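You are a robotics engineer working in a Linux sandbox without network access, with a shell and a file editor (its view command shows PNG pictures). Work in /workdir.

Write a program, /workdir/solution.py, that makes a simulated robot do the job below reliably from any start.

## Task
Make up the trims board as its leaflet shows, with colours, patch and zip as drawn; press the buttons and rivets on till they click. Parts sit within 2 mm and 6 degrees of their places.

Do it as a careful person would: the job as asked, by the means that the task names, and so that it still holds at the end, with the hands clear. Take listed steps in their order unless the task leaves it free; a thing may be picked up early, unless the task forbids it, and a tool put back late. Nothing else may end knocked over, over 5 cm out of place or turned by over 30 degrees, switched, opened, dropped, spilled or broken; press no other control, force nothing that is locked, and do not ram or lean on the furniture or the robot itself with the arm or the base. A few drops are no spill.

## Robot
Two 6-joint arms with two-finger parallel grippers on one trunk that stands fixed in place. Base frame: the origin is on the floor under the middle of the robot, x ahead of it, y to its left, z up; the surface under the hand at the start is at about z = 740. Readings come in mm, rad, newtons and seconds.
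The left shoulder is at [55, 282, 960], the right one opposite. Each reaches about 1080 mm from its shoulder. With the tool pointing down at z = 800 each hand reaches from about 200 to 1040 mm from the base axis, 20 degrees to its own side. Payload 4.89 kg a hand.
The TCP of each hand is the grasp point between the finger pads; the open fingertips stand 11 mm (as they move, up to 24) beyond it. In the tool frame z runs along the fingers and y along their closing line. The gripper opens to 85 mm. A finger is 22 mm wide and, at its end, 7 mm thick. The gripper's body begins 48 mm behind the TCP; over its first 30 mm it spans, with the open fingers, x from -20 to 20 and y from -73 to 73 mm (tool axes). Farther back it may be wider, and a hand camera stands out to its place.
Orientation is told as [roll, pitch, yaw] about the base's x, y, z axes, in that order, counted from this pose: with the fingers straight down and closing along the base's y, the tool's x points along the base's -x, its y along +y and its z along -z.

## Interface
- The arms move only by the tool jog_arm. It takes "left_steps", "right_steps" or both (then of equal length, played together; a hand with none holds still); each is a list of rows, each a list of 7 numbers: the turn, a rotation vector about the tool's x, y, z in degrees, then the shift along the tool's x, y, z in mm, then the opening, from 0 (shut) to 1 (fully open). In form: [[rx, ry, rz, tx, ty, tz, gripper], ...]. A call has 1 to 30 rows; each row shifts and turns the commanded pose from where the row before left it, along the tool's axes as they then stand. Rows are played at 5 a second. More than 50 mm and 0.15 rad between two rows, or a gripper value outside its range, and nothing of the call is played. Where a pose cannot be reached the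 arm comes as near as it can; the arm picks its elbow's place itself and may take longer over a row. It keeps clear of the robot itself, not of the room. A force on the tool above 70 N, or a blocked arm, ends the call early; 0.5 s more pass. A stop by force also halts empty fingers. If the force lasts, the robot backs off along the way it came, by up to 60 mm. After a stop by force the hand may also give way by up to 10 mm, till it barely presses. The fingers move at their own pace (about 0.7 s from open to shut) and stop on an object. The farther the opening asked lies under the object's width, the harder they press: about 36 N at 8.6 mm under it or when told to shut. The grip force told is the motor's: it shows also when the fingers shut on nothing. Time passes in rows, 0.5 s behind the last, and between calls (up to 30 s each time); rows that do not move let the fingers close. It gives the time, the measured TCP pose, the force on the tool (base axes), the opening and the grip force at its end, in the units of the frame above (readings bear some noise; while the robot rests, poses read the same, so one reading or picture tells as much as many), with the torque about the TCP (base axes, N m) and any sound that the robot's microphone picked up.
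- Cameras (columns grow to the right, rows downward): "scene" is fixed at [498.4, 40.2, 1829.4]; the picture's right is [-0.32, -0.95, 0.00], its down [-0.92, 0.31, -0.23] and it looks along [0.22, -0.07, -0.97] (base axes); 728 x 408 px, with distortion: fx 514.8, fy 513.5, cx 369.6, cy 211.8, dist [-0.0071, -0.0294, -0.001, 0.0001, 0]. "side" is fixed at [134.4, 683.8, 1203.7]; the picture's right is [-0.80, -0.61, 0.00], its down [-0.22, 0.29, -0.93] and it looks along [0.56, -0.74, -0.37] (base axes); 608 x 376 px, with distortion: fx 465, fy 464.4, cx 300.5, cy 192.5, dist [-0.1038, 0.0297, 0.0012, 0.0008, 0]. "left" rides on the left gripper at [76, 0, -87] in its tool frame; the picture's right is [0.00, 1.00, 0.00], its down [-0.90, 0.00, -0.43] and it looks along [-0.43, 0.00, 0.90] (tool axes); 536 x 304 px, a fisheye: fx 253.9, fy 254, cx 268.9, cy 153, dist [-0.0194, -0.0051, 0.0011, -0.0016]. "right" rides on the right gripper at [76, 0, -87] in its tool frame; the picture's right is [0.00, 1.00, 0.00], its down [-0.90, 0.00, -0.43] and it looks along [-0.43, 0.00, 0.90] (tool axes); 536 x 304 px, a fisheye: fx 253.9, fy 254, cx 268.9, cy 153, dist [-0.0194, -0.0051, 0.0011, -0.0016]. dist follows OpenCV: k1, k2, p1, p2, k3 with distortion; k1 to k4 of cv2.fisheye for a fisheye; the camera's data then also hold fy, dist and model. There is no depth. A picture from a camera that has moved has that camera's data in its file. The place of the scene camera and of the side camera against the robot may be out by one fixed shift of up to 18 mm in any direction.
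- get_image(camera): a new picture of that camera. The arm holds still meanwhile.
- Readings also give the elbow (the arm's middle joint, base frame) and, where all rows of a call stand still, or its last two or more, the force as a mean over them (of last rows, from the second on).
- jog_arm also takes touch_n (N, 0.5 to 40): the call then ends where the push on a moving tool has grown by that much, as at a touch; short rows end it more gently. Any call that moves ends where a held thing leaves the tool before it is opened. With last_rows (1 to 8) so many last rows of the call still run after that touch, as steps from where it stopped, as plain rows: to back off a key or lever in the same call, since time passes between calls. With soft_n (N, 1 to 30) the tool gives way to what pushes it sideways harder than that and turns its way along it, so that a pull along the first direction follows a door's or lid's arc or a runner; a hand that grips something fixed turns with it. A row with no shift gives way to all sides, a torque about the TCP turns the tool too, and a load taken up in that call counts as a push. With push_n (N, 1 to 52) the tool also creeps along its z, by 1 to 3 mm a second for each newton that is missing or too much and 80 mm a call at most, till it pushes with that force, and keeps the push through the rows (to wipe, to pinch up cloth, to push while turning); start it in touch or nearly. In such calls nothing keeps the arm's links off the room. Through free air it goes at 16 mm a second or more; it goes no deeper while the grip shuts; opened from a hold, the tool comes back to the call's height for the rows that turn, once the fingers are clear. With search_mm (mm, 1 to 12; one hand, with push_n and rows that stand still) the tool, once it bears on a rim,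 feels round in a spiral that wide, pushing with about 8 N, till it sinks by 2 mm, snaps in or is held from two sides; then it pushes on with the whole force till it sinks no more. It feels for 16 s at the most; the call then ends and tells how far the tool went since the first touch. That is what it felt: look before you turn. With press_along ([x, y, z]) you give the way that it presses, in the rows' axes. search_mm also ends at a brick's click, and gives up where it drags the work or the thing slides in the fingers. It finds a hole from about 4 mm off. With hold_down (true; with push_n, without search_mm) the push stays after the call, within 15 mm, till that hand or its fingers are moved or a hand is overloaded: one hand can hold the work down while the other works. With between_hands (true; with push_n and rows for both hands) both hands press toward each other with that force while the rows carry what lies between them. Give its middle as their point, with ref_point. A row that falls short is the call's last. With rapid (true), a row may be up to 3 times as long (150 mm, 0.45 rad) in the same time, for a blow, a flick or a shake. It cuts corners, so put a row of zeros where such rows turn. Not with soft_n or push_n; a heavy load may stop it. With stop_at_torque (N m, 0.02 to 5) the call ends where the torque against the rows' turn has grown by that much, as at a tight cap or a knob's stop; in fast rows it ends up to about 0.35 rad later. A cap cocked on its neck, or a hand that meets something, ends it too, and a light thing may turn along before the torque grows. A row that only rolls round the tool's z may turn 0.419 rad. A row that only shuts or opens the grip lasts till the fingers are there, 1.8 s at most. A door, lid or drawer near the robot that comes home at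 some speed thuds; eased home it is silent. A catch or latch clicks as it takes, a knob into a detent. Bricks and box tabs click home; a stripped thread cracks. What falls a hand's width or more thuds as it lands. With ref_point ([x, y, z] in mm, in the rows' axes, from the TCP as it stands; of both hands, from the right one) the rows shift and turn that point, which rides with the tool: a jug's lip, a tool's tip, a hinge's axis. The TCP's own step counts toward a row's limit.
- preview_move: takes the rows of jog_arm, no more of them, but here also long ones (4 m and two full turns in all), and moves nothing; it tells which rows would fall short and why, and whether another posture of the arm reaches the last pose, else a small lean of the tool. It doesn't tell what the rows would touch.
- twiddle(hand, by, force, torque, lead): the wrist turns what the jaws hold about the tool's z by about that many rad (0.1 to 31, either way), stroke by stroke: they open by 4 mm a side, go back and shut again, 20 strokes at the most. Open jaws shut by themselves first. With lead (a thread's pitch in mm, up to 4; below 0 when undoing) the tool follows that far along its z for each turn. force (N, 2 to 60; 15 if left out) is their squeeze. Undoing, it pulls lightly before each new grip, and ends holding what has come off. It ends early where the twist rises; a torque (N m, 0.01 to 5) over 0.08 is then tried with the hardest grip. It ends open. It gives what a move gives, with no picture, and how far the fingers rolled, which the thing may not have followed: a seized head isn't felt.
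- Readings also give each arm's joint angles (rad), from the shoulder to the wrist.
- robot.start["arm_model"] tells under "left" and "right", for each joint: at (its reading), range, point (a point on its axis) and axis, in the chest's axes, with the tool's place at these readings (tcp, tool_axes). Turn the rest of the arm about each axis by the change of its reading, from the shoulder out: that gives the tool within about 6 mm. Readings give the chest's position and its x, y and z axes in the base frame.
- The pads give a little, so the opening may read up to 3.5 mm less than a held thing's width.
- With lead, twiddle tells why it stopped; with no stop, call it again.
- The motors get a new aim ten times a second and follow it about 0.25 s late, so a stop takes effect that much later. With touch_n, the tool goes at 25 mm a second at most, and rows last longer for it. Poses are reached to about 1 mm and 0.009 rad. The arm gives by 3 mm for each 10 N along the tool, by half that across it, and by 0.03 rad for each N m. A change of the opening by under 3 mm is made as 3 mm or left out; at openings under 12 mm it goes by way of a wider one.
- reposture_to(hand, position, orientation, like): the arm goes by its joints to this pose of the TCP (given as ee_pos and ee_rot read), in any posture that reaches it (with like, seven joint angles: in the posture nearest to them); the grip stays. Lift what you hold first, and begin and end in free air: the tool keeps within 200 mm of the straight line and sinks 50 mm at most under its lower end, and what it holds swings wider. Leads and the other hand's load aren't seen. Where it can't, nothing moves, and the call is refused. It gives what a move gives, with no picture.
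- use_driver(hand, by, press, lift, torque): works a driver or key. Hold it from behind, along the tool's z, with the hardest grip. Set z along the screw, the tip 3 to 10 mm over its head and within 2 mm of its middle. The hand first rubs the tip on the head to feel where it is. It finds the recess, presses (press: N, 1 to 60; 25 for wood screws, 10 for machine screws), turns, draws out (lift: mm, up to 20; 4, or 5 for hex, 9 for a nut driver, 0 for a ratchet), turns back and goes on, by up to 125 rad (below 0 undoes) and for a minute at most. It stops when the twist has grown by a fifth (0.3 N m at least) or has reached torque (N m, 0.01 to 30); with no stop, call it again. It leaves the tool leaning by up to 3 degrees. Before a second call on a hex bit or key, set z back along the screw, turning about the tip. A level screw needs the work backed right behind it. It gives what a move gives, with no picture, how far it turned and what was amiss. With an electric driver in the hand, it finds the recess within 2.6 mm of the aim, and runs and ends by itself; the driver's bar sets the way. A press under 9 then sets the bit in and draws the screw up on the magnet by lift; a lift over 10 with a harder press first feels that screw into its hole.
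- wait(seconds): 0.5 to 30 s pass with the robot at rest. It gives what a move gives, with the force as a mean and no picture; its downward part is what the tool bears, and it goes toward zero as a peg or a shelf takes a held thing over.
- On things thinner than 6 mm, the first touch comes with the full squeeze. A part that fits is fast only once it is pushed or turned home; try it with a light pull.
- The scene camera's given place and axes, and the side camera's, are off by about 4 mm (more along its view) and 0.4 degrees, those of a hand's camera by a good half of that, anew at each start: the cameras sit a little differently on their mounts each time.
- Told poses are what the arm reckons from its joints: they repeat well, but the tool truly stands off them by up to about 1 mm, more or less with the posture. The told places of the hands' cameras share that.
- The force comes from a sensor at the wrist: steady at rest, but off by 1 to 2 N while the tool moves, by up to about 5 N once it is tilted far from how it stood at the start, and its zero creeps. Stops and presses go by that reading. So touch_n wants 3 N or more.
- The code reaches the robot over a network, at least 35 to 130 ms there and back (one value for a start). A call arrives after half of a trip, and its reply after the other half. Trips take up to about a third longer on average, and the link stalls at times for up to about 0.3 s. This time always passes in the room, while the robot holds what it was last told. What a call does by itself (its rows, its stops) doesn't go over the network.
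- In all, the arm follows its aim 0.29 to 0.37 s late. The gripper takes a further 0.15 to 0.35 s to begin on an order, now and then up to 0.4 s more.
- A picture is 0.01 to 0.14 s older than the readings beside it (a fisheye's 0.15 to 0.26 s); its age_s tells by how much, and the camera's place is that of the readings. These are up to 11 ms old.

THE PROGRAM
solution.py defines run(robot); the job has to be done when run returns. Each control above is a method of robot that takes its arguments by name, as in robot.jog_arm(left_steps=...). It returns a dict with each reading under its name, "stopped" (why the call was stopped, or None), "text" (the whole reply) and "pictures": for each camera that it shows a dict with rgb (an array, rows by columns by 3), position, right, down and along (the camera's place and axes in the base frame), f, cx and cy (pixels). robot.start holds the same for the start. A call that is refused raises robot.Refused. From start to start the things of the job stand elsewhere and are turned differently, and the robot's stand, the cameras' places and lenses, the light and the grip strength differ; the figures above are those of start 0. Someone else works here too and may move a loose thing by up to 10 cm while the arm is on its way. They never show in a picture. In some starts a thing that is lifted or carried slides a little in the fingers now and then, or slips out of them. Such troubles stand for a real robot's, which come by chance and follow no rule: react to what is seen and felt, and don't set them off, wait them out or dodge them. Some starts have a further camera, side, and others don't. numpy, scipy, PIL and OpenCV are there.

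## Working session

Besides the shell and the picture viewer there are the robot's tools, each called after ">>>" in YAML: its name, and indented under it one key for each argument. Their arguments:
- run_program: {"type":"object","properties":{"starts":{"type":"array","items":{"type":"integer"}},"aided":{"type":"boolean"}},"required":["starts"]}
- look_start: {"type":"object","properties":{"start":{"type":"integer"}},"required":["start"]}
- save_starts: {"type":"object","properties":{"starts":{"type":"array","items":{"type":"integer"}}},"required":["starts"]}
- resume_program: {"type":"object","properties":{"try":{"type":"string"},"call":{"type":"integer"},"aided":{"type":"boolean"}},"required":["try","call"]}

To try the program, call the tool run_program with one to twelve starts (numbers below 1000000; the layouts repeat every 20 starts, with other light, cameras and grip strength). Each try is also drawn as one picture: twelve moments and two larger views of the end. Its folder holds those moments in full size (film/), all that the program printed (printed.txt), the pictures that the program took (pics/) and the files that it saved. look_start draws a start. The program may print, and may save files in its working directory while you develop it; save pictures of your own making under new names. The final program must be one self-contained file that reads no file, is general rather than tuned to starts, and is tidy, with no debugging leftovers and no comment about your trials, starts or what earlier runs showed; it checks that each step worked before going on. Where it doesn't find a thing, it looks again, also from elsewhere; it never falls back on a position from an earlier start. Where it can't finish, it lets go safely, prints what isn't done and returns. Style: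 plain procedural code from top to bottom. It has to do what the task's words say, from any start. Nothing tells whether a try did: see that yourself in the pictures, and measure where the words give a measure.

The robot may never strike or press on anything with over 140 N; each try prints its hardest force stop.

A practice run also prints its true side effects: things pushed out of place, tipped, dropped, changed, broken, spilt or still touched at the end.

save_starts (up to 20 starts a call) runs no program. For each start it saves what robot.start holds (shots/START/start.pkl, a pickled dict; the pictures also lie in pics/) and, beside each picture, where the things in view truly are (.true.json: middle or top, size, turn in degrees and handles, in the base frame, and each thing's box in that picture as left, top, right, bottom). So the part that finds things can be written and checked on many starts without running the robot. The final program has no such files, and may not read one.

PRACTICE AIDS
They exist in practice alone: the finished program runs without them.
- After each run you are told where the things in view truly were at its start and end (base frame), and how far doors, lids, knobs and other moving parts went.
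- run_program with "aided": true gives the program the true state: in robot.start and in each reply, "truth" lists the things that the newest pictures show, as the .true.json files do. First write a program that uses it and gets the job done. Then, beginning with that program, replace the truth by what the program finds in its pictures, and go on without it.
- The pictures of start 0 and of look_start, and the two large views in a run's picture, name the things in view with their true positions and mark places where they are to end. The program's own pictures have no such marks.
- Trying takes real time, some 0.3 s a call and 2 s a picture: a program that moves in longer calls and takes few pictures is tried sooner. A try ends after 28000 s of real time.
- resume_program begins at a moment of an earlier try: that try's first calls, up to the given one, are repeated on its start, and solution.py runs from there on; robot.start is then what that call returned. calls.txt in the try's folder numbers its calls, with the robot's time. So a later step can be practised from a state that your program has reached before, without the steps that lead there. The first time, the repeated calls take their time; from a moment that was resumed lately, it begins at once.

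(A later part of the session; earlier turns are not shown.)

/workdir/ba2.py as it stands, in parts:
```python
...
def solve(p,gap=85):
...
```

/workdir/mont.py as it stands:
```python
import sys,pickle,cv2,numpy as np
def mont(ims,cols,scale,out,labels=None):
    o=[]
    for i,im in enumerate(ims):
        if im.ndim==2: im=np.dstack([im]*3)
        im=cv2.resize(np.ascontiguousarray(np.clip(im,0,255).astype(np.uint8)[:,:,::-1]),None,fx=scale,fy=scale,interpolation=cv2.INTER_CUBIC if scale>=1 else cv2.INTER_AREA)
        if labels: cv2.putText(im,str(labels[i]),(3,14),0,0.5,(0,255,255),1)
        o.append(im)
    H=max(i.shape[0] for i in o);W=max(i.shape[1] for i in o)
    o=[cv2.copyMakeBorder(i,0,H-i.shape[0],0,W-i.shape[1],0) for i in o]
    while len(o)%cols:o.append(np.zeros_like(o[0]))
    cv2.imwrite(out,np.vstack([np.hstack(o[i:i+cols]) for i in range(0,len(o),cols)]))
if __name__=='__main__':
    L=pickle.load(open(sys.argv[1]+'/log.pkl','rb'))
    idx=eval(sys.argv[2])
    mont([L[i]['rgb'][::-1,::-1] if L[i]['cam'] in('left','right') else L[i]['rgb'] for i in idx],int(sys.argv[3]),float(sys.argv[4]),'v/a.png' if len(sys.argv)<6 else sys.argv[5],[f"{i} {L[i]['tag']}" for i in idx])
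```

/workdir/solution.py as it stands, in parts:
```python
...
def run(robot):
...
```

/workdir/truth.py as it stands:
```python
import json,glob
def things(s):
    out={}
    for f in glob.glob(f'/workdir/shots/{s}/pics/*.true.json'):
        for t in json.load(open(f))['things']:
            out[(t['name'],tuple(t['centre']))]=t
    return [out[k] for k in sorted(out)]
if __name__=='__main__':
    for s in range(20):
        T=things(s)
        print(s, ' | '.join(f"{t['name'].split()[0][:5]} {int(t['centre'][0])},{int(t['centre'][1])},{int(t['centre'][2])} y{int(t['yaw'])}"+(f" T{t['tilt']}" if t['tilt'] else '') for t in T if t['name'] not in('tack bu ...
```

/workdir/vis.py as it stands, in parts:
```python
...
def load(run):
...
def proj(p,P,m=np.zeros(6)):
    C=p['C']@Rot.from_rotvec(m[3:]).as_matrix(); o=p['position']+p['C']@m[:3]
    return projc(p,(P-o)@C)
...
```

```bash
mkdir -p /workdir/src && cd /workdir && cat > src/a_head.py <<'E'
"""Make up the trims board: zip, patch, rivets, buttons, spools, in the leaflet's order.

Lengths are in mm, angles in degrees, forces in N. A pose is a 4 x 4 matrix in the base frame.
"""
import itertools

import cv2
import numpy as np
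from numpy.linalg import inv, norm
from scipy.ndimage import map_coordinates
from scipy.spatial.transform import Rotation
from scipy.special import erf

# ---------------------------------------------------------------- the things of the job

TABLE = 740.0
TRAY = TABLE + 8        # top of the two wooden boards that the parts come on
BOARD = TABLE + 14      # top of the trims board

# The leaflet, step by step: kind, colour, and the middle of the part in the board's frame.
# That frame lies in the middle of the board's top, with the label toward +x, +y.
LEAFLET = {
    'zip': ('zip', 'cream', (-40, -2, 1.5)),
    'patch': ('patch', 'tan', (87, -45, 1.5)),
    'first rivet': ('rivet', 'copper', (61, -45, 6.5)),
    'second rivet': ('rivet', 'copper', (113, -45, 6.5)),
    'gold button': ('button', 'yellow', (-105, -58, 5)),
    'silver button': ('button', 'silver', (-63, -58, 5)),
    'black button': ('button', 'black', (-21, -58, 5)),
    'red button': ('button', 'red', (21, -58, 5)),
    'yellow spool': ('spool', 'yellow', (-98, 57, 27.5)),
    'white spool': ('spool', 'white', (-40, 57, 27.5)),
    'green spool': ('spool', 'green', (18, 57, 27.5)),
}
KIND = {'board': 'board', **{name: step[0] for name, step in LEAFLET.items()}}
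COLOUR = {'board': 'blue', **{name: step[1] for name, step in LEAFLET.items()}}
HALF = {'zip': (80, 16, 1.5), 'patch': (36, 25, 1.5), 'rivet': (7, 7, 3.5),
        'button': (10, 10, 5), 'spool': (16, 16, 27.5)}
HOLDER = {'zip': TRAY + 9, 'patch': TRAY + 9, 'rivet': TRAY + 8, 'button': TRAY + 8, 'spool': TRAY}
HEAD = {'rivet': 3.0, 'button': 4.0}        # thickness of the head

# What stands up from the board: x, y, radius, height.
PINS = ([(x, 57, 2.7, 28) for x in (-98, -40, 18)] + [(x, -2, 2, 8) for x in (-112, 32)]
        + [(x, -58, 1.1, 4.8) for x in (-105, -63, -21, 21)] + [(x, -45, 1.1, 6) for x in (61, 113)])

# Colours as ranges of log(red / green), log(blue / green) and log brightness, all counted
# from the table's colour, and how softly the ranges end.
TONES = {
    'blue': ((-0.35, 0.18, -1.6), (-0.06, 0.60, 0.4), 0.08),
    'cream': ((0.03, -0.20, -0.4), (0.11, -0.09, 1.5), 0.05),
    'white': ((0.03, -0.16, -0.5), (0.09, -0.05, 1.5), 0.03),
    'silver': ((0.01, -0.12, -0.4), (0.08, -0.01, 1.5), 0.07),
    'black': ((-0.04, -0.12, -3.0), (0.12, 0.04, -0.6), 0.08),
    'tan': ((0.27, -0.50, -0.8), (0.36, -0.41, 0.6), 0.05),
    'copper': ((0.45, -0.75, -1.5), (0.90, -0.38, 0.8), 0.10),
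    'red': ((0.50, -0.25, -1.5), (1.60, 0.10, 0.8), 0.14),
    'yellow': ((0.05, -1.80, -1.5), (0.38, -0.68, 1.0), 0.12),
    'green': ((-1.20, -0.80, -1.8), (-0.30, -0.25, 0.6), 0.14),
}

# ---------------------------------------------------------------- the robot

SIDE = {'left': 1, 'right': -1}
FULL_GAP = 85.0
DOWN = np.diag([-1.0, 1.0, -1.0, 1.0])      # the tool with its fingers straight down

hands = {}      # for each hand: commanded pose and opening, readings, camera corrections
places = {}     # where each thing was seen last
fitted = set()  # the parts that are on the board
room = {}       # the robot, and how far ahead the leaflets stand


class Trouble(Exception):
    """A step did not work out."""


# ---------------------------------------------------------------- geometry

def pose_at(position=(0, 0, 0), turn=(0, 0, 0)):
    pose = np.eye(4)
    pose[:3, :3] = Rotation.from_rotvec(turn, degrees=True).as_matrix()
    pose[:3, 3] = position
    return pose


def nudged(pose, shift=(0, 0, 0), turn=(0, 0, 0)):
    """The pose shifted, and turned about its own origin, along the base axes."""
    result = pose_at(turn=turn) @ pose
    result[:3, 3] = pose[:3, 3] + shift
    return result


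def at_height(pose, z):
    return nudged(pose, (0, 0, z - pose[2, 3]))


def turn_between(first, second):
    return Rotation.from_matrix(second[:3, :3] @ first[:3, :3].T).as_rotvec(degrees=True)


def transform(pose, points):
    return np.asarray(points) @ pose[:3, :3].T + pose[:3, 3]


def grid(xs, ys, zs):
    return np.stack(np.meshgrid(xs, ys, zs, indexing='ij'), -1).reshape(-1, 3).astype(float)


def circle(radius, z, count=12):
    """Points round a circle, and their outward normals."""
    angle = np.arange(count) * 2 * np.pi / count
    normals = np.c_[np.cos(angle), np.sin(angle), 0 * angle]
    return normals * radius + (0, 0, z), normals


def rectangle(x0, x1, y0, y1, z, count=10):
    """Points round a rectangle, and their outward normals."""
    along = np.linspace(0.1, 0.9, count)
    xs, ys = x0 + (x1 - x0) * along, y0 + (y1 - y0) * along
    points = np.r_[grid(x0, ys, z), grid(x1, ys, z), grid(xs, y0, z), grid(xs, y1, z)]
    return points, np.repeat([(-1.0, 0, 0), (1, 0, 0), (0, -1, 0), (0, 1, 0)], count, axis=0)


def is_lying(pose):
    return abs(pose[2, 2]) < 0.5


def fingertip(gap):
    """How far the fingertips stand beyond the TCP at this opening."""
    return np.interp(gap, (0, 13, 21, 34, 47, 59, 72, 85), (23.6, 24, 24, 22.8, 21.2, 19.1, 15.7, 10.6))


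E
cat > src/b_vision.py <<'E'
# ---------------------------------------------------------------- pictures

def camera_pose(picture):
    pose = pose_at(picture['position'])
    pose[:3, :3] = Rotation.from_matrix(np.c_[picture['right'], picture['down'], picture['along']]).as_matrix()
    return pose


def project(view, points):
    """Pixels of points that are given in the frame of a hand's fisheye camera."""
    off_axis = np.hypot(points[..., 0], points[..., 1]) + 1e-9
    angle = np.arctan2(off_axis, points[..., 2])
    scale = angle * np.polyval([*view['dist'][::-1], 1], np.minimum(angle, 1.4) ** 2) / off_axis
    return points[..., :2] * scale[..., None] * (view['f'], view['fy']) + (view['cx'], view['cy'])


def sample(image, pixels):
    return map_coordinates(image, [pixels[..., 1], pixels[..., 0]], order=1, mode='nearest')


def clear_pixels(view, gap):
    """1 where the picture shows the room, 0 on the hand's own fingers and at the lens's rim."""
    rows, columns = np.indices(view['rgb'].shape[:2])
    hidden = (np.hypot(columns - view['cx'], rows - view['cy']) > view['f']).astype(np.uint8)
    pad, tip = gap / 2, fingertip(gap)
    finger = (11, ((pad, tip), (pad + 7, tip), (pad + 14, tip - 40), (pad, tip - 40)))
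    knuckle = (20, ((pad + 3, tip - 36), (pad + 30, tip - 36), (pad + 38, tip - 45),
                    (75, -65), (75, -80), (5, -75), (5, -55)))
    for side, (width, profile) in itertools.product((1, -1), (finger, knuckle)):
        corners = np.array([(x, side * y, z) for x in (-width, width) for y, z in profile])
        solid = np.linspace(corners[:, None], corners[None, :], 5).reshape(-1, 3)
        pixels = project(view, transform(inv(view['camera']) @ view['tool'], solid))
        cv2.fillConvexPoly(hidden, cv2.convexHull(pixels.astype(np.int32)), 1)
    hidden[[0, -1]] = 1
    return 1.0 - cv2.dilate(hidden, np.ones((7, 7), np.uint8))


def tones_of(rgb):
    logs = np.log(rgb + 12)
    return np.stack([logs[..., 0] - logs[..., 1], logs[..., 2] - logs[..., 1], np.log(rgb.mean(-1) + 12)], -1)


def table_colour(picture):
    """The camera's colour cast: the commonest greyish colour in front of the robot."""
    points = grid(np.arange(450, 800, 7), np.arange(-350, 350, 7), TABLE)
    pixels = project(picture, transform(inv(camera_pose(picture)), points))
    smooth = cv2.GaussianBlur(picture['rgb'].astype(float), (0, 0), 1.5)
    colours = np.stack([sample(smooth[..., channel], pixels) for channel in range(3)], -1)
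    colours = colours[colours[:, 1] > 0.6 * np.median(colours[:, 1])]
    hues, middle = tones_of(colours)[:, :2], np.zeros(2)
    for spread in (0.4, 0.25, 0.15, 0.08):
        distance = norm(hues - middle, axis=1)
        near = distance < max(spread, np.percentile(distance, 10))
        middle = np.median(hues[near], axis=0)
    colour = np.median(colours[near], axis=0)
    return colour / colour[1]


def prepare(hand, picture):
    """A view: the picture with its camera's corrected pose, its tones and its clear pixels."""
    state = hands[hand]
    view = dict(picture, camera=camera_pose(picture) @ state['mount'], tool=state['pose'], maps={})
    view['clear'] = clear_pixels(view, state['gap'])
    smooth = cv2.GaussianBlur(picture['rgb'].astype(float), (0, 0), 0.7)
    view['balanced'] = smooth / state['cast']
    tones = tones_of(view['balanced'])
    tones[smooth.min(-1) > 232, :2] = (0.06, -0.1)      # overexposed pixels count as off-white
    brightness = tones[..., 2] + 0.34 * (tones[..., 1] > 0.15)
    tones[..., 2] -= np.percentile(brightness[view['clear'] > 0], 60)
    view['tones'] = tones
    return view


def likeness(view, colour):
    """For each pixel, from 0 to 1, how like that colour it is."""
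    if colour not in view['maps']:
        low, high, softness = TONES[colour]
        miss = (view['tones'] - np.clip(view['tones'], low, high)) * (1, 1, 0.3)
        view['maps'][colour] = np.exp(-(miss ** 2).sum(-1) / softness ** 2)
    return view['maps'][colour]


# ---------------------------------------------------------------- finding things by colour

def leaflet_foot(views):
    """The x at which the table ends and the white leaflets begin, or None."""
    xs, ys = np.arange(680, 1150, 2), np.arange(-350, 351, 10)
    steps = []
    for view in views:
        pixels = project(view, transform(inv(view['camera']), grid(xs, ys, TABLE))).reshape(len(xs), -1, 2)
        paper = sample(likeness(view, 'white') * (view['tones'][..., 2] > 0), pixels)
        light, clear = sample(view['tones'][..., 2], pixels), sample(view['clear'], pixels)
        both = clear[6:] * clear[:-6]
        steps.append([(both * paper[6:] * np.clip((light[6:] - light[:-6]) / 0.2, 0, 1)).sum(1), both.sum(1)])
    rising, seen = np.sum(steps, axis=0)
    share = rising / np.maximum(seen, 30)
    return xs[3:][np.argmax(share > 0.7 * share.max())] + 4.0 if share.max() > 0.25 else None


def marks(name, lying=False):
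    """What tells a thing: groups of (colour, whether it is there, points). The first is round."""
    kind, colour = KIND[name], COLOUR[name]
    if kind == 'board':
        return [('blue', True, np.r_[circle(40, 0)[0], circle(80, 0)[0]]),
                ('blue', True, rectangle(-125, 125, -85, 85, 0, 4)[0]),
                ('blue', False, rectangle(-138, 138, -98, 98, -5, 4)[0]),
                ('blue', False, rectangle(57, 119, 27, 75, 0, 2)[0])]
    if kind == 'zip':
        return [('red', True, circle(2, 6, 4)[0] + (-39, 0, 0)),
                ('blue', True, grid((-20, 5, 30, 58), (-9, 9), 2)),
                ('cream', True, grid((-76, -69, 69, 76), (-10, 10), 1.5))]
    if kind == 'patch':
        return [('red', True, circle(1, 1.5, 4)[0] + (0, -17, 0)),
                ('red', True, grid(np.linspace(-27, 27, 8), -17, 1.5)),
                ('red', False, rectangle(-34, 34, -24, -10, 1.5, 3)[0]),
                ('tan', True, grid((-32, -16, 0, 16, 32), (-7, 4, 21), 1.5))]
    if kind == 'spool' and lying:
        return [(colour, True, np.r_[grid(0, (-9, 9), (-9, 9)), grid(0, 0, (-12, 0, 12))]),
                (colour, True, grid(0, (-11, 0, 11), (-18, 18))),
                (colour, False, np.r_[grid(0, (-23, 23), (-18, 0, 18)), grid(0, (-9, 9), (-37, 37))])]
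    if kind == 'spool':
        return [('cream', True, np.r_[circle(8, 27.5, 6)[0], circle(13, 27.5)[0]]),
                ('cream', False, circle(20, 27.5)[0]),
                (colour, True, np.r_[circle(7, -22, 4)[0], circle(7, -10, 4)[0]])]
    radius, _, top = HALF[kind]
    return [(colour, True, np.r_[circle(0.3 * radius, top, 4)[0], circle(0.7 * radius, top - 1, 8)[0]]),
            (colour, False, circle(radius + 4, top - 1)[0])]


def match(views, groups, poses):
    """For each of many poses, from 0 to 1, how well the views show those marks there."""
    score = np.ones(len(poses))
    for colour, present, points in groups:
        spots = points @ poses[:, :3, :3].transpose(0, 2, 1) + poses[:, None, :3, 3]
        agreed = seen = 0
        for view in views:
            pixels = project(view, transform(inv(view['camera']), spots))
            clear, like = sample(view['clear'], pixels), sample(likeness(view, colour), pixels)
            agreed = agreed + (clear * (like if present else 1 - like)).mean(1)
            seen = seen + clear.mean(1)
        score *= agreed / np.maximum(seen, 0.25)
    return score


def spread_about(pose, anchor, spots, yaws):
    """Copies of the pose with its anchor point on each spot, turned by each yaw."""
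    poses = np.tile([pose_at(turn=(0, 0, yaw)) @ pose for yaw in yaws], (len(spots), 1, 1))
    poses[:, :2, 3] = np.repeat(spots[:, :2], len(yaws), axis=0) - poses[:, :2, :3] @ anchor
    return poses


def resting_poses(name):
    """The heights and attitudes in which a thing can be at rest."""
    kind = KIND[name]
    if kind == 'board':
        return [pose_at((0, 0, BOARD))]
    poses = [pose_at((0, 0, z + HALF[kind][2])) for z in dict.fromkeys((HOLDER[kind], TRAY, TABLE, BOARD))]
    if kind == 'spool':
        poses += [pose_at((0, 0, z + 15.3), (0, 90, 0)) for z in (TABLE, TRAY, BOARD)]
    return poses


def search(views, name, rest, low, high, taken=()):
    """The best place for a thing that rests so, between two corners: (score, pose)."""
    kind, groups = KIND[name], marks(name, is_lying(rest))
    anchor = groups[0][2].mean(0)
    step = 8.0 if kind == 'board' else 3.0
    turn = 0 if kind in HEAD or kind == 'spool' and not is_lying(rest) else 15 if kind == 'spool' else 6
    spots = grid(np.arange(low[0], high[0], step), np.arange(low[1], high[1], step), 0)
    for centre, radius in taken:
        spots = spots[norm(spots[:, :2] - centre, axis=1) > radius]
    if not len(spots):
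        return 0.0, rest
    first = match(views, groups[:1], spread_about(rest, anchor, spots, [0]))
    spots = spots[np.argsort(-first)[:150 if turn else 2000]]
    poses = spread_about(rest, anchor, spots, np.arange(0, 360, turn) if turn else [0])
    for shrink in (0.7, 0.5, 0.35, 0.2, 0):
        scores = match(views, groups, poses)
        best = poses[scores.argmax()]
        offsets = shrink * np.array([0, -1, 1, -2, 2])
        poses = spread_about(best, np.zeros(3), best[:3, 3] + grid(step * offsets, step * offsets, 0),
                             turn * offsets if turn else [0])
    return scores.max(), best


def search_near(views, name, pose, radius):
    middle = transform(pose, marks(name, is_lying(pose))[0][2].mean(0))
    return search(views, name, pose, middle - radius, middle + radius)


# ---------------------------------------------------------------- measuring things by their edges

def silhouette(rim, bottom, top, eye):
    """The stretches of a prism's two rims that bound it as seen from the eye."""
    points, normals = rim
    facing = ((eye - points) * normals).sum(1) > 0
    upper, lower = facing != (eye[2] > top), facing != (eye[2] < bottom)
    return (np.r_[points[upper] + (0, 0, top), points[lower] + (0, 0, bottom)],
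            np.r_[normals[upper], normals[lower]])


def outline(kind, eye):
    """The edges of a thing as seen from the eye, in its own frame: points and directions."""
    if kind == 'board':
        rims = [rectangle(52, 124, 22, 80, 0.2, 12),
                silhouette(rectangle(-130, 130, -90, 90, 0, 12), -13.3, -0.7, eye)]
    elif kind == 'zip':
        rims = [rectangle(-64, 64, -13, 13, 2.3), silhouette(rectangle(-80, 80, -16, 16, 0, 14), -1.5, 1.5, eye)]
    elif kind == 'patch':
        rims = [rectangle(-30, 30, -20, -14, 1.6, 6), silhouette(rectangle(-36, 36, -25, 25, 0, 14), -1.5, 1.5, eye)]
    elif kind == 'spool':
        rims = [silhouette(circle(16, 0, 48), -27.5, 27.5, eye)]
        if abs(eye[2]) - 27.5 > 0.6 * norm(eye[:2]):
            rims.append(circle(3.5, np.copysign(27.5, eye[2])))
    else:
        radius, _, top = HALF[kind]
        rims = [silhouette(circle(radius, 0, 48), top - HEAD[kind], top, eye)]
    points, normals = (np.concatenate(column) for column in zip(*rims))
    directions = np.cross((0, 0, 1), normals)
    if kind == 'spool' and norm(eye[:2]) > 45:
        angles = np.arctan2(eye[1], eye[0]) + np.array([-1, 1]) * np.arccos(15 / norm(eye[:2]))
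        flanks = np.concatenate([grid(15 * np.cos(a), 15 * np.sin(a), np.linspace(-17, 17, 8)) for a in angles])
        points, directions = np.r_[points, flanks], np.r_[directions, np.tile((0, 0, 1), (len(flanks), 1))]
    return points, directions


def find_edges(view, name, to_camera, reach):
    """Where the outline's points show, within reach pixels: (points, pixels, normals, found)."""
    points, directions = outline(KIND[name], inv(to_camera)[:3, 3])
    pixels = project(view, transform(to_camera, points))
    along = project(view, transform(to_camera, points + 0.1 * directions)) - pixels
    normals = along[:, ::-1] * (1, -1) / norm(along, axis=1)[:, None]
    offsets = np.arange(-reach - 1.5, reach + 1.6, 0.5)
    lines = pixels[:, None] + offsets[:, None] * normals[:, None]
    profile = np.stack([sample(view['tones'][..., channel], lines) for channel in range(3)], -1)
    light = np.exp(profile[..., 2])
    shiny = KIND[name] in HEAD and COLOUR[name] != 'black'
    profile[..., 2] = (0.15 if shiny else 0.5) * light / light.mean(1, keepdims=True)
    slope, offsets = norm(profile[:, 4:] - profile[:, :-4], axis=2), offsets[2:-2]
    peaks = (slope[:, 1:-1] >= slope[:, :-2]) & (slope[:, 1:-1] > slope[:, 2:])
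    rating = peaks * slope[:, 1:-1] * np.exp(-0.5 * (offsets[1:-1] / reach) ** 2)
    row, best = np.arange(len(points)), rating.argmax(1) + 1
    offset = offsets[best] + 0.5 * vertex(slope[row, best - 1], slope[row, best], slope[row, best + 1])
    edge = pixels + offset[:, None] * normals
    seen = sample(view['clear'], pixels) * sample(view['clear'], edge) > 0.99
    return points[seen], edge[seen], normals[seen], 1.0 * (rating.max(1) > 0.035)[seen]


def vertex(before, peak, after):
    """Where a parabola through three equally spaced values has its top."""
    return np.clip(0.5 * (before - after) / np.minimum(before - 2 * peak + after, -1e-9), -1, 1)


def find_pins(view, to_camera, reach):
    """Where the board's bare pegs, pins and tacks show, each as two edges at right angles."""
    blueness = np.maximum(view['balanced'][..., 2] - view['balanced'][..., 0], -10).astype(np.float32)
    covered = [LEAFLET[name][2] + HALF[KIND[name]] for name in fitted]
    found = []
    for x, y, radius, height in PINS:
        axis = grid(x, y, (0, height / 2, height))
        ends = project(view, transform(to_camera, axis))
        if sample(view['clear'], ends).min() < 1 or any(abs(x - c[0]) < c[3] and y == c[1] for c in covered):
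            continue
        width = radius * view['f'] / norm(transform(to_camera, axis[1]))
        shaft = ends[2] - ends[0]
        size = int(abs(shaft).max() / 2 + width + 6)
        spots = np.stack(np.meshgrid(*[np.arange(-size, size + 1)] * 2), -1) + ends[1].round() - ends[0]
        distance = norm(spots - np.clip(spots @ shaft / (shaft @ shaft + 1e-9), 0, 1)[..., None] * shaft, axis=2)
        shape, window = erf((width - distance) / 1.7) + erf((width + distance) / 1.7), distance < width + 4
        shape = (0.5 * (shape[window].mean() - shape) * window).astype(np.float32)
        area = cv2.getRectSubPix(blueness, (2 * (size + reach) + 1,) * 2, tuple(ends[1].round()))
        fit = cv2.matchTemplate(area, shape, cv2.TM_CCORR) / (shape ** 2).sum()
        row, column = np.unravel_index(fit.argmax(), fit.shape)
        if 0 < min(row, column) and max(row, column) < 2 * reach and fit.max() > 15:
            shift = column + vertex(*fit[row, column - 1:column + 2]), row + vertex(*fit[row - 1:row + 2, column])
            found.append((axis[[1, 1]], np.tile(ends[1] + shift - reach, (2, 1)), np.eye(2), np.full(2, 6.0)))
    return found


def measure(views, name, pose, slack, reaches=(5, 3, 2), mount_slack=(0,) * 6):
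    """Lay a thing's outline on the edges in the views.

    slack tells how far the pose may be off (shift and turn along the base axes), mount_slack
    the same of the camera on its hand. Gives the pose, the share of the outline that lies on
    an edge, and the camera's correction.
    """
    scale = np.r_[slack, mount_slack]

    def to_camera(view, change):
        step = change * scale
        return inv(view['camera'] @ pose_at(step[6:9], step[9:])) @ nudged(pose, step[:3], step[3:6])

    def misses(change):
        return np.concatenate([((project(view, transform(to_camera(view, change), points)) - pixels) * normals).sum(1)
                               for view, (points, pixels, normals, _) in zip(views, edges)])

    change, free = np.zeros(12), np.flatnonzero(scale)
    for reach in reaches:
        edges = []
        for view in views:
            found = [find_edges(view, name, to_camera(view, change), reach)]
            if name == 'board':
                found += find_pins(view, to_camera(view, change), reach)
            edges.append([np.concatenate(column) for column in zip(*found)])
        trust = np.concatenate([found[3] for found in edges])
        if len(trust) < 8:
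            return pose, 0.0, np.eye(4)
        for tolerance in np.linspace(reach, 0.25 * reach, 5):
            miss = misses(change)
            slopes = np.stack([misses(change + 0.01 * np.eye(12)[i]) - miss for i in free], 1) / 0.01
            weighted = slopes.T * trust / (1 + (miss / tolerance) ** 2) ** 2
            change[free] -= np.linalg.solve(weighted @ slopes + np.eye(len(free)), weighted @ miss + change[free])
    step = change * scale
    share = np.mean((trust > 0) & (abs(misses(change)) < 1.2))
    return nudged(pose, step[:3], step[3:6]), share, pose_at(step[6:9], step[9:])


E
cat > build.py <<'E'
import glob,sys
src=''.join(open(f).read() for f in sorted(glob.glob('/workdir/src/[a-z]_*.py'))).rstrip()+'\n'
open('/workdir/sol.py','w').write(src)
if len(sys.argv)>1:
    open('/workdir/solution.py','w').write(src+('' if sys.argv[1]=='final' else '\n\n'+open(sys.argv[1]).read()))
E
cat > off.py <<'E'
import subprocess;subprocess.run(['python3','/workdir/build.py'])
import sol,glob,pickle,time,sys
from sol import *
from vis import load,Rz
from mont import mont
from truth import things
RUNS=sorted([r.split('/')[-1] for r in glob.glob('/workdir/runs/00[89]*') if 'start21' not in r],key=lambda r:int(r.split('start')[1])%20)
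def setup(L):
    for h in SIDE:
        p=[q for q in L if q['cam']==h and q['tag']=='survey']
        hands[h]=dict(mount=np.eye(4),cast=table_colour(p[1]) if p else np.array([.95,1,1.04]))
def mkview(p):
    T=np.eye(4);T[:3,:3]=p['R'];T[:3,3]=p['t'];hands[p['cam']].update(pose=T,gap=p['gap'])
    return prepare(p['cam'],p)
def draw(v,name,pose,half=None,k=4):
    tc=inv(v['camera'])@pose;P,_=outline(KIND[name],inv(tc)[:3,3]);uv=project(v,transform(tc,P))
    c=(uv.min(0)+uv.max(0))/2;half=half or int(abs(uv-c).max()+10);o=np.round(c).astype(int)-half
    im=cv2.getRectSubPix(v['rgb'],(2*half+1,)*2,tuple(map(float,np.round(c))));im=cv2.resize(im,None,fx=k,fy=k,interpolation=cv2.INTER_CUBIC)
    for q in uv: cv2.circle(im,tuple(map(int,(q-o+.5)*k)),1,(0,255,0),-1)
    for q,f in zip(*find_edges(v,name,tc,2)[1::2]):
        if f: cv2.circle(im,tuple(map(int,(q-o+.5)*k)),1,(255,0,255),-1)
    return im[::-1,::-1]
TN={'board':'trims board','zip':'zip card','patch':'waist patch','rivet':'patch rivet','button':'tack button','spool':'sample spool'}
def yawof(T): return np.degrees(np.arctan2(T[1,2],T[0,2]) if is_lying(T) else np.arctan2(T[1,0],T[0,0]))
E
cat > t1.py <<'E'
from off import *
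for r in RUNS:
    L=load(r);setup(L);n=int(r.split('start')[1])%20;T=things(n)
    V=[mkview(p) for p in L if p['tag']=='survey'];t0=time.time()
    foot=leaflet_foot(V);lf=[t['centre'][0] for p in L for t in p['truth'] if 'leaflet' in t['name']]
    o=f'{n:2d} foot {foot-(lf[0]-96) if lf and foot else foot} ';taken=[]
    for name in ['board']+sorted(LEAFLET,key=lambda n:COLOUR[n] in('white','silver')):
        R=resting_poses(name);R=[R[0]]+([R[1],R[3]] if KIND[name]=='spool' else [])
        s,P=max([search(V,name,q,(foot-380,-580),(foot-10,560),taken if KIND[name] in('rivet','button','spool') else ()) for q in R],key=lambda a:a[0])
        if name!='board':taken.append((P[:2,3],HALF[KIND[name]][1]+8))
        t=min([t for t in T if t['name']==TN[KIND[name]]],key=lambda t:norm(t['centre'][:2]-P[:2,3]));e=norm(t['centre'][:2]-P[:2,3])
        dy=(yawof(P)-t['yaw']+180)%360-180
        o+=f"| {name[:3]} {s:.2f} {e:.0f}"+(f" y{dy:.0f}" if KIND[name] in('board','zip','patch') or t['tilt'] else '')+(' !!' if e>9 or bool(t['tilt'])!=is_lying(P) else '')
    print(o,'%.1fs'%(time.time()-t0),flush=True)
E
python3 t1.py
```

```text
 0 foot 2.0 | boa 0.80 1 y0| zip 0.67 1 y1| pat 0.49 3 y1| fir 0.79 4| sec 0.68 3| gol 0.80 2| bla 0.73 3| red 0.81 2| yel 0.29 10 !!| gre 0.83 6 y-90| sil 0.57 410 !!| whi 0.70 260 !! 7.8s
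 1 foot 12.0 | boa 0.86 4 y0| zip 0.40 3 y-1| pat 0.48 5 y-0| fir 0.83 3| sec 0.75 4| gol 0.89 4| bla 0.46 647 !!| red 0.81 3| yel 0.71 5| gre 0.74 3| sil 0.46 603 !!| whi 0.70 311 !! 7.0s
 2 foot 0.0 | boa 0.91 3 y-0| zip 0.57 2 y-1| pat 0.54 2 y0| fir 0.90 3| sec 0.94 2| gol 0.86 2| bla 0.60 810 !!| red 0.81 2| yel 0.39 3| gre 0.25 12 !!| sil 0.99 2| whi 0.76 205 !! 7.8s
 3 foot 2.0 | boa 0.91 6 y-1| zip 0.43 2 y2| pat 0.72 2 y-1| fir 0.74 2| sec 0.71 2| gol 0.89 3| bla 0.90 4| red 0.85 3| yel 0.71 6 y86| gre 0.83 3| sil 0.79 521 !!| whi 0.76 246 y120 !! 7.7s
 4 foot 4.0 | boa 0.87 4 y-1| zip 0.54 2 y1| pat 0.52 4 y-1| fir 0.60 1| sec 0.49 3| gol 0.81 3| bla 0.53 648 !!| red 0.77 2| yel 0.34 12 !!| gre 0.56 3| sil 0.52 1| whi 0.75 283 !! 7.6s
 5 foot 2.0 | boa 0.85 3 y0| zip 0.54 1 y1| pat 0.60 5 y-1| fir 0.75 5| sec 0.47 5| gol 0.87 6| bla 0.69 5| red 0.85 4| yel 0.37 22 !!| gre 0.19 27 !!| sil 0.72 6| whi 0.77 161 !! 7.1s
 6 foot 2.0 | boa 0.86 1 y-0| zip 0.50 3 y1| pat 0.41 4 y-1| fir 0.96 4| sec 0.79 4| gol 0.82 7| bla 0.71 4| red 0.94 4| yel 0.26 13 !!| gre 0.43 3| sil 0.95 5| whi 0.73 279 !! 7.0s
 7 foot 2.0 | boa 0.72 2 y-1| zip 0.43 7 y-1| pat 0.73 5 y0| fir 0.85 4| sec 0.80 3| gol 0.82 2| bla 0.64 560 !!| red 0.76 4| yel 1.00 13 y86 !!| gre 0.54 2 y-88| sil 0.51 176 !!| whi 0.70 189 y-80 !! 7.1s
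 8 foot 2.0 | boa 0.86 3 y0| zip 0.96 1 y-0| pat 0.70 1 y-1| fir 0.81 1| sec 0.77 2| gol 0.93 0| bla 0.90 2| red 0.82 2| yel 0.85 1| gre 0.63 2| sil 0.67 619 !!| whi 0.70 322 !! 7.5s
 9 foot 2.0 | boa 0.83 5 y0| zip 0.61 4 y-0| pat 0.55 4 y-0| fir 0.73 3| sec 0.56 2| gol 0.90 4| bla 0.77 4| red 0.87 4| yel 0.95 3 y-93| gre 0.22 14 !!| sil 0.77 4| whi 0.70 3 7.3s
10 foot 4.0 | boa 0.76 3 y0| zip 0.65 4 y0| pat 0.45 5 y-1| fir 0.84 4| sec 0.70 4| gol 0.84 4| bla 0.55 767 !!| red 0.80 4| yel 0.88 5 y-95| gre 0.68 13 y-88 !!| sil 0.76 5| whi 0.70 217 y-86 !! 7.5s
11 foot 4.0 | boa 0.70 7 y0| zip 0.42 3 y1| pat 0.21 3 y2| fir 0.51 6| sec 0.48 5| gol 0.56 5| bla 0.56 164 !!| red 0.66 503 !!| yel 0.85 4 y95| gre 0.44 16 !!| sil 0.56 4| whi 0.54 196 y78 !! 7.3s
12 foot 4.0 | boa 0.79 1 y-1| zip 0.42 2 y-0| pat 0.39 2 y-0| fir 0.57 3| sec 0.52 2| gol 0.75 1| bla 0.47 139 !!| red 0.75 1| yel 0.46 18 y114 !!| gre 0.51 5| sil 0.38 663 !!| whi 0.74 319 !! 7.3s
13 foot 2.0 | boa 0.78 1 y-1| zip 0.60 2 y0| pat 0.49 5 y-1| fir 0.93 8| sec 0.80 8| gol 0.82 7| bla 0.65 5| red 0.80 8| yel 0.23 10 !!| gre 0.42 2 !!| sil 0.39 185 !!| whi 0.70 206 y64 !! 7.4s
14 foot 4.0 | boa 0.80 2 y0| zip 0.50 0 y0| pat 0.43 3 y-2| fir 0.74 3| sec 0.70 4| gol 0.73 1| bla 0.42 306 !!| red 0.74 437 !!| yel 0.33 15 !!| gre 0.61 10 y99 !!| sil 0.39 334 !!| whi 0.74 86 y-92 !! 7.5s
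15 foot 4.0 | boa 0.85 3 y0| zip 0.53 2 y0| pat 0.49 3 y-2| fir 0.72 5| sec 0.72 4| gol 0.79 5| bla 0.62 5| red 0.76 6| yel 0.49 12 !!| gre 0.82 2 y88| sil 0.37 311 !!| whi 0.78 6 y-101 7.1s
16 foot 4.0 | boa 0.77 1 y-1| zip 0.72 4 y1| pat 0.53 3 y-1| fir 0.78 3| sec 0.76 5| gol 0.77 2| bla 0.40 195 !!| red 0.72 3| yel 0.91 4 y90| gre 0.42 18 !!| sil 0.28 684 !!| whi 0.70 161 !! 7.1s
17 foot 2.0 | boa 0.86 4 y0| zip 0.48 1 y1| pat 0.39 6 y0| fir 0.48 6| sec 0.46 110 !!| gol 0.81 6| bla 0.70 281 !!| red 0.82 6| yel 0.71 5 y-80| gre 0.35 15 !!| sil 0.33 316 !!| whi 0.74 244 y106 !! 6.9s
18 foot 2.0 | boa 0.77 4 y-0| zip 0.45 4 y-0| pat 0.50 4 y-0| fir 0.81 2| sec 0.78 2| gol 0.76 2| bla 0.75 2| red 0.80 1| yel 0.85 3 y-96| gre 0.87 4| sil 0.62 572 !!| whi 0.71 116 y172 !! 7.2s
19 foot 6.0 | boa 0.84 3 y-1| zip 0.65 5 y1| pat 0.56 5 y-1| fir 0.78 6| sec 0.58 7| gol 0.82 5| bla 0.66 5| red 0.84 5| yel 0.83 3 y83| gre 0.57 1| sil 0.47 590 !!| whi 0.70 269 y100 !! 7.6s
```

```bash
cd /workdir && rm -f v/a.png && cat > t.py <<'E'
from off import *
A=[]
for r in [RUNS[i] for i in (1,5,12,14,17,18)]:
    L=load(r);setup(L)
    for p in [p for p in L if p['tag']=='survey'][::2]:
        v=mkview(p);t=v['tones']
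        A+= [p['rgb'][::-1,::-1][40:,40:500],np.dstack([128+t[...,0]*1000,128+t[...,2]*200,128+t[...,1]*1000])[::-1,::-1][40:,40:500]]
mont(A,4,1,'v/a.png')
E
python3 t.py
```

```text
(no output)
```

View /workdir/v/a.png

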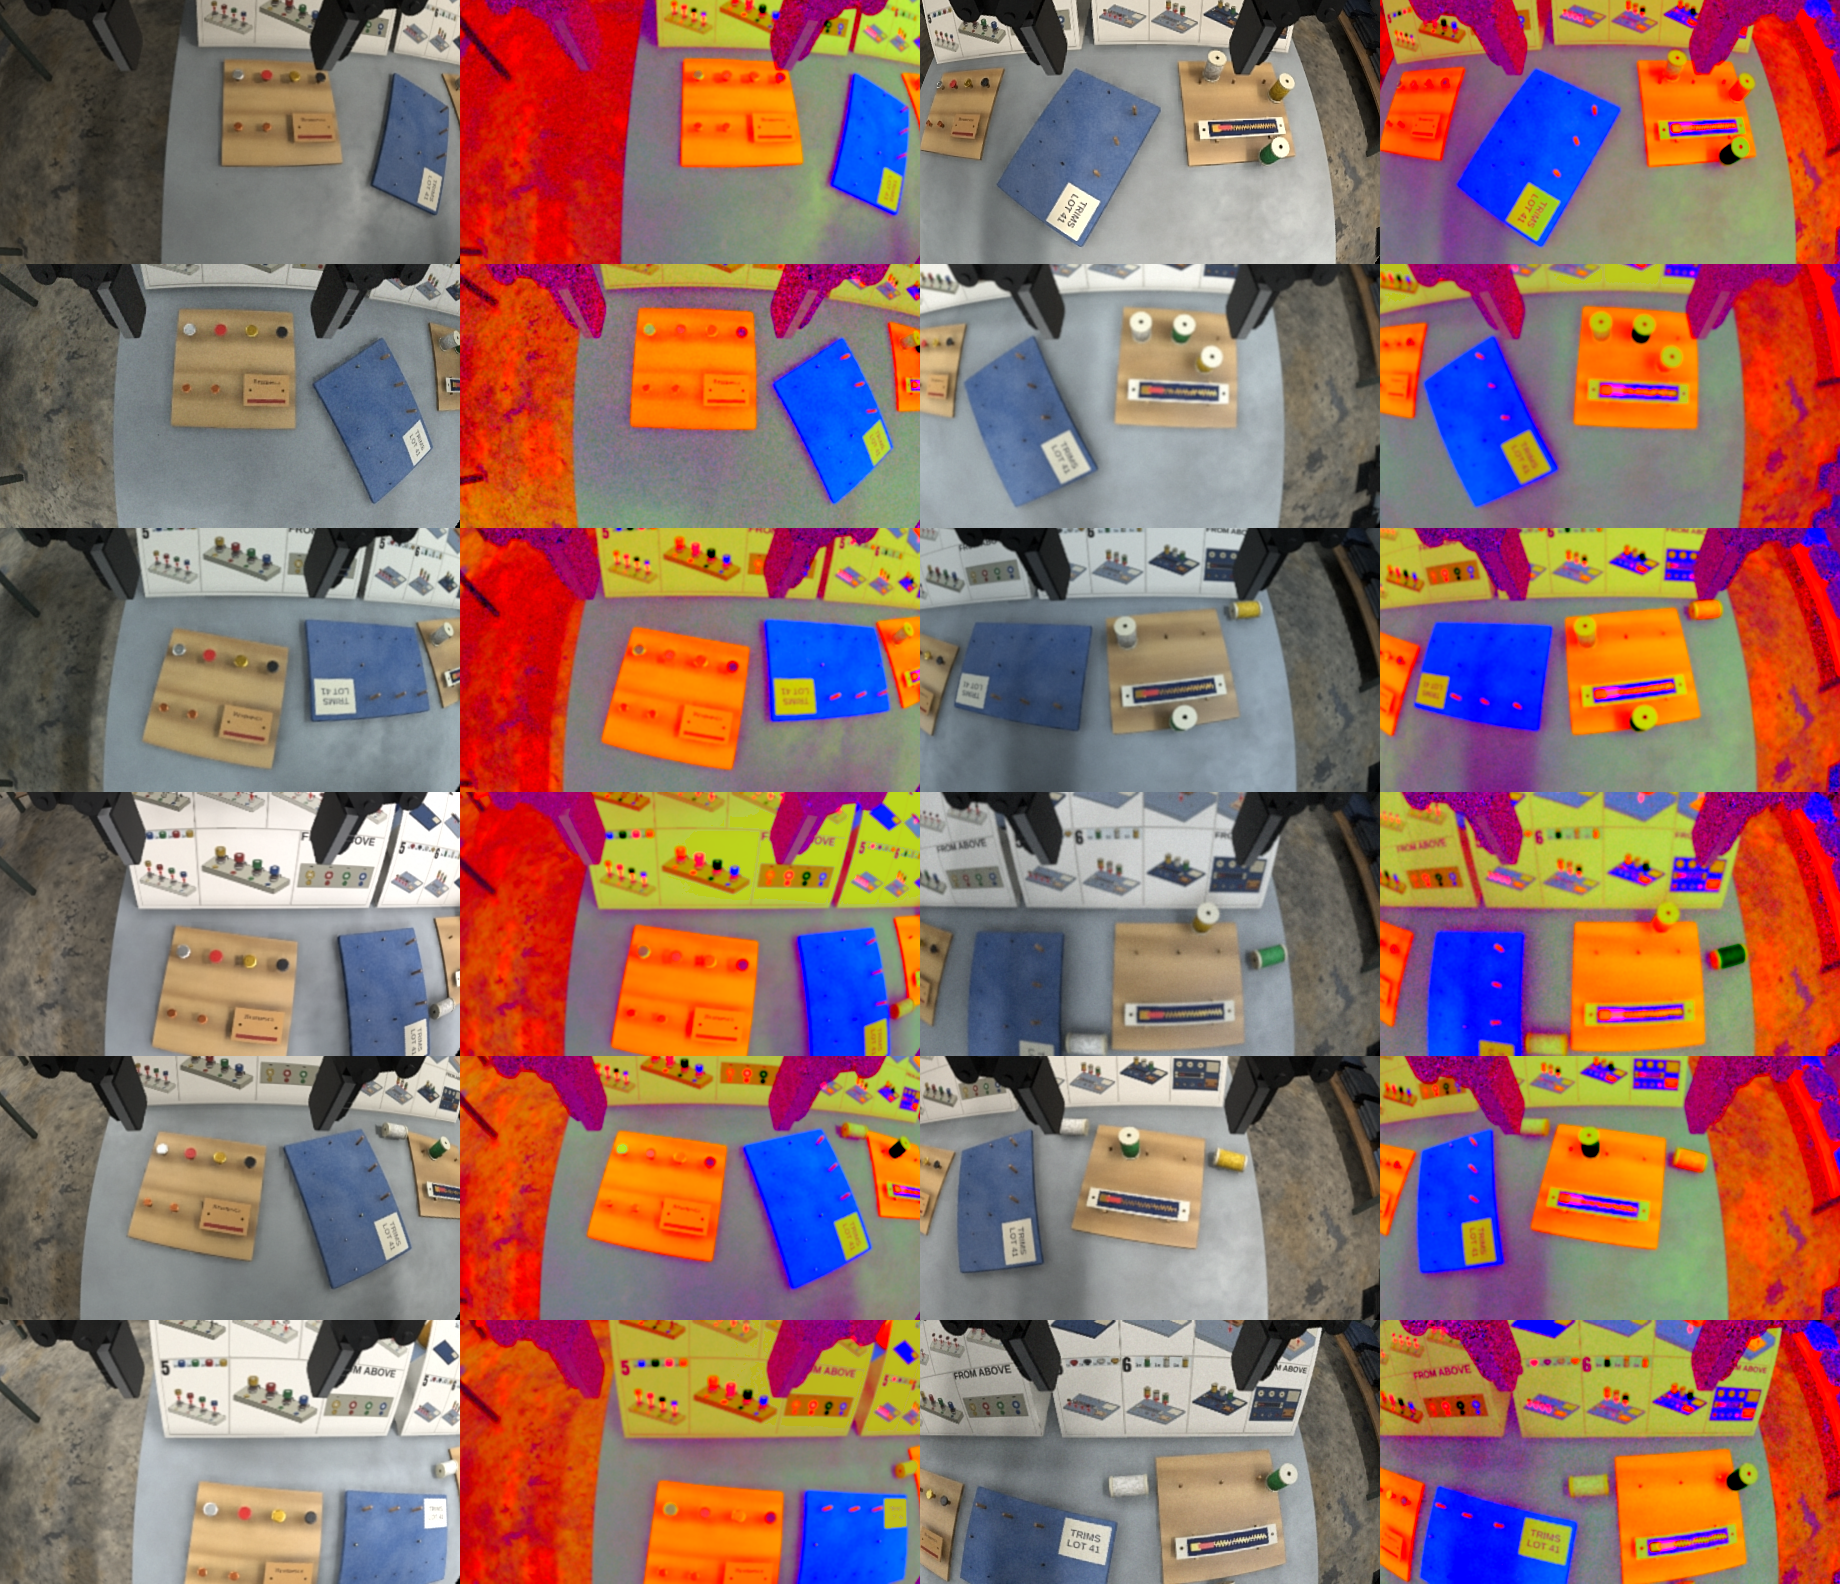

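```bash
cd /workdir && rm -f v/a.png && cat > t2.py <<'E'
from off import *
np.set_printoptions(precision=2,suppress=True)
CAL={};A=[]
for r in RUNS:
    L=load(r);setup(L);n=int(r.split('start')[1])%20;T=things(n);t=[t for t in T if t['name']=='trims board'][0]
    V=[mkview(p) for p in L if p['tag']=='survey'];t0=time.time()
    foot=leaflet_foot(V);s,B0=search(V,'board',resting_poses('board')[0],(foot-380,-580),(foot-10,560))
    o=f'{n:2d}'
    for h in SIDE:
        W=[mkview(p) for p in L if p['tag']=='board' and p['cam']==h]
        B,sh,M=measure(W,'board',B0,(8,8,0,0,0,3),(10,5,3,2),(3,3,3,.4,.4,.4));hands[h]['mount']=M;CAL[r,h]=M;CAL[r,h,'B']=B
        o+=f" | {sh:.2f} {B[:2,3]-t['centre'][:2]} {(yawof(B)-t['yaw']+180)%360-180:.2f} m {M[:3,3]} {turn_between(np.eye(4),M)}"
        W=[mkview(p) for p in L if p['tag']=='board' and p['cam']==h]
        o+=' d '+' '.join('%.2f'%norm(measure([v],'board',B,(3,3,0,0,0,1))[0][:2,3]-B[:2,3]) for v in W)
        if n in(5,9,11):A.append(draw(W[0],'board',B,190,2)[100:660])
    print(o,'%.1fs'%(time.time()-t0),flush=True)
pickle.dump(CAL,open('cal.pkl','wb'));mont(A,2,1,'v/a.png')
E
python3 t2.py
```

```text
 0 | 0.93 [-0.46 -0.73] 0.32 m [ 2.71 -0.4  -1.39] [-0.05 -0.14 -0.15] d 0.04 0.08 0.01 | 0.96 [-0.   -0.47] 0.22 m [-2.41 -1.39  1.37] [-0.23 -0.2  -0.15] d 0.09 0.22 0.08 1.1s
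 1 | 0.98 [-0.14 -0.48] 0.14 m [ 1.1  -0.75  0.79] [-0.19 -0.01 -0.18] d 0.11 0.33 0.07 | 0.99 [-0.47 -0.12] 0.08 m [ 0.61 -2.04 -1.1 ] [-0.25  0.12 -0.03] d 0.03 0.08 0.05 1.1s
 2 | 0.95 [-0.12 -0.16] -0.02 m [ 0.6  -1.78 -3.19] [-0.21 -0.11 -0.13] d 0.07 0.06 0.04 | 0.98 [-0.24 -0.32] -0.21 m [ 0.88 -0.86  0.32] [-0.06 -0.04 -0.1 ] d 0.03 0.03 0.02 1.1s
 3 | 0.98 [ 0.46 -0.09] -0.27 m [-1.1   1.17 -6.13] [-0.15 -0.07 -0.26] d 0.10 0.17 0.13 | 0.97 [0.34 0.13] -0.06 m [-1.83 -1.2   5.01] [-0.29  0.11 -0.16] d 0.09 0.16 0.09 1.0s
 4 | 0.96 [ 1.28 -0.12] -0.09 m [-0.58 -1.14  3.28] [-0.09 -0.04  0.  ] d 0.05 0.05 0.02 | 0.98 [ 0.44 -0.56] -0.17 m [ 0.68 -3.2  -4.77] [-0.41 -0.25 -0.17] d 0.06 0.04 0.02 1.0s
 5 | 0.99 [-0.04  0.29] 0.09 m [ 1.6   1.08 -1.77] [-0.06  0.28  0.13] d 0.02 0.06 0.06 | 0.97 [0.28 0.68] 0.38 m [-1.47 -1.11 -2.43] [-0.19  0.21 -0.1 ] d 0.12 0.17 0.10 1.1s
 6 | 0.98 [-0.56 -0.95] 0.61 m [ 2.14 -0.61 -1.55] [-0.21  0.12 -0.17] d 0.12 0.19 0.05 | 0.99 [-0.03  0.58] 0.51 m [-1.57 -1.21  1.33] [0.17 0.07 0.04] d 0.15 0.21 0.18 1.0s
 7 | 0.95 [0.04 0.11] 0.21 m [ 2.81 -1.    3.67] [-0.3   0.07 -0.03] d 0.10 0.07 0.07 | 0.99 [-0.01  0.15] 0.19 m [ 1.45 -0.96  6.72] [-0.08  0.   -0.06] d 0.02 0.10 0.01 1.1s
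 8 | 0.97 [ 0.42 -0.08] 0.28 m [-0.56 -0.8  -3.3 ] [-0.4   0.16 -0.14] d 0.07 0.22 0.10 | 0.98 [ 0.37 -0.61] 0.35 m [-1.76 -0.84  1.7 ] [-0.2   0.05 -0.22] d 0.12 0.14 0.10 1.0s
 9 | 0.95 [0.6  0.59] -0.09 m [ 0.09 -0.83  1.41] [-0.1   0.27 -0.09] d 0.06 0.17 0.11 | 0.90 [0.19 0.76] -0.09 m [ 1.28 -4.73 -3.08] [-0.34  0.19  0.03] d 0.09 0.12 0.13 1.1s
10 | 0.99 [ 0.27 -0.21] 0.02 m [ 1.81  1.29 -0.95] [-0.14  0.08 -0.13] d 0.14 0.14 0.11 | 0.98 [ 0.27 -0.23] -0.10 m [ 2.87 -1.9   2.1 ] [-0.27  0.12 -0.16] d 0.16 0.04 0.05 1.1s
11 | 1.00 [-0.34 -0.36] 0.07 m [-0.38  0.17  0.55] [-0.38  0.06  0.03] d 0.02 0.05 0.09 | 1.00 [-0.29 -0.33] 0.11 m [-0.26 -2.11 -5.67] [-0.13  0.41 -0.03] d 0.07 0.16 0.08 1.0s
12 | 0.90 [-0.25 -0.15] 0.23 m [-2.   -0.99 -2.07] [-0.29  0.19 -0.1 ] d 0.17 0.20 0.15 | 0.93 [ 0.77 -0.43] 0.18 m [ 2.84 -2.66 -0.43] [-0.04 -0.03 -0.13] d 0.08 0.13 0.07 1.0s
13 | 1.00 [-0.32 -1.05] -0.11 m [ 2.72  2.69 -3.15] [-0.3  -0.12 -0.05] d 0.14 0.08 0.04 | 0.99 [ 0.17 -0.07] -0.04 m [ 1.52 -2.42  4.18] [-0.27 -0.08 -0.  ] d 0.05 0.05 0.02 1.1s
14 | 0.99 [ 1.17 -0.32] 0.36 m [ 1.6  -0.56 -1.15] [-0.39  0.18 -0.12] d 0.06 0.23 0.07 | 0.94 [ 0.21 -0.59] 0.08 m [ 1.26 -1.61  3.22] [-0.1  -0.36 -0.3 ] d 0.02 0.28 0.19 1.0s
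15 | 0.99 [0.76 0.14] 0.61 m [ 3.25  1.75 -2.65] [-0.34  0.09 -0.11] d 0.06 0.20 0.11 | 0.99 [ 0.18 -0.28] 0.51 m [-0.06 -0.44  2.61] [-0.19 -0.13 -0.26] d 0.14 0.16 0.12 1.1s
16 | 0.97 [-0.61  0.97] 0.04 m [ 0.92  0.16 -3.77] [-0.33  0.16  0.07] d 0.03 0.07 0.09 | 0.97 [-0.69  0.66] -0.01 m [-0.41 -4.71  2.36] [-0.19  0.43  0.07] d 0.02 0.10 0.06 1.1s
17 | 0.96 [ 0.06 -0.76] 0.35 m [ 1.16 -0.37 -3.61] [-0.34  0.22 -0.12] d 0.06 0.16 0.07 | 0.97 [-0.02 -0.01] 0.11 m [-1.05 -0.83 -3.88] [-0.36  0.04  0.07] d 0.04 0.05 0.04 1.0s
18 | 0.94 [0.07 0.42] 0.50 m [ 0.81  2.25 -3.74] [-0.08 -0.   -0.09] d 0.06 0.18 0.21 | 0.95 [ 0.12 -0.15] 0.16 m [-0.37 -2.1   5.5 ] [-0.1   0.03 -0.08] d 0.07 0.09 0.12 1.0s
19 | 0.89 [1.17 0.93] -0.33 m [ 3.15  0.82 -1.2 ] [-0.33  0.08 -0.09] d 0.16 0.28 0.10 | 0.95 [0.79 0.29] -0.13 m [ 1.64 -0.23 -0.92] [-0.04  0.19 -0.05] d 0.23 0.13 0.06 1.0s
```

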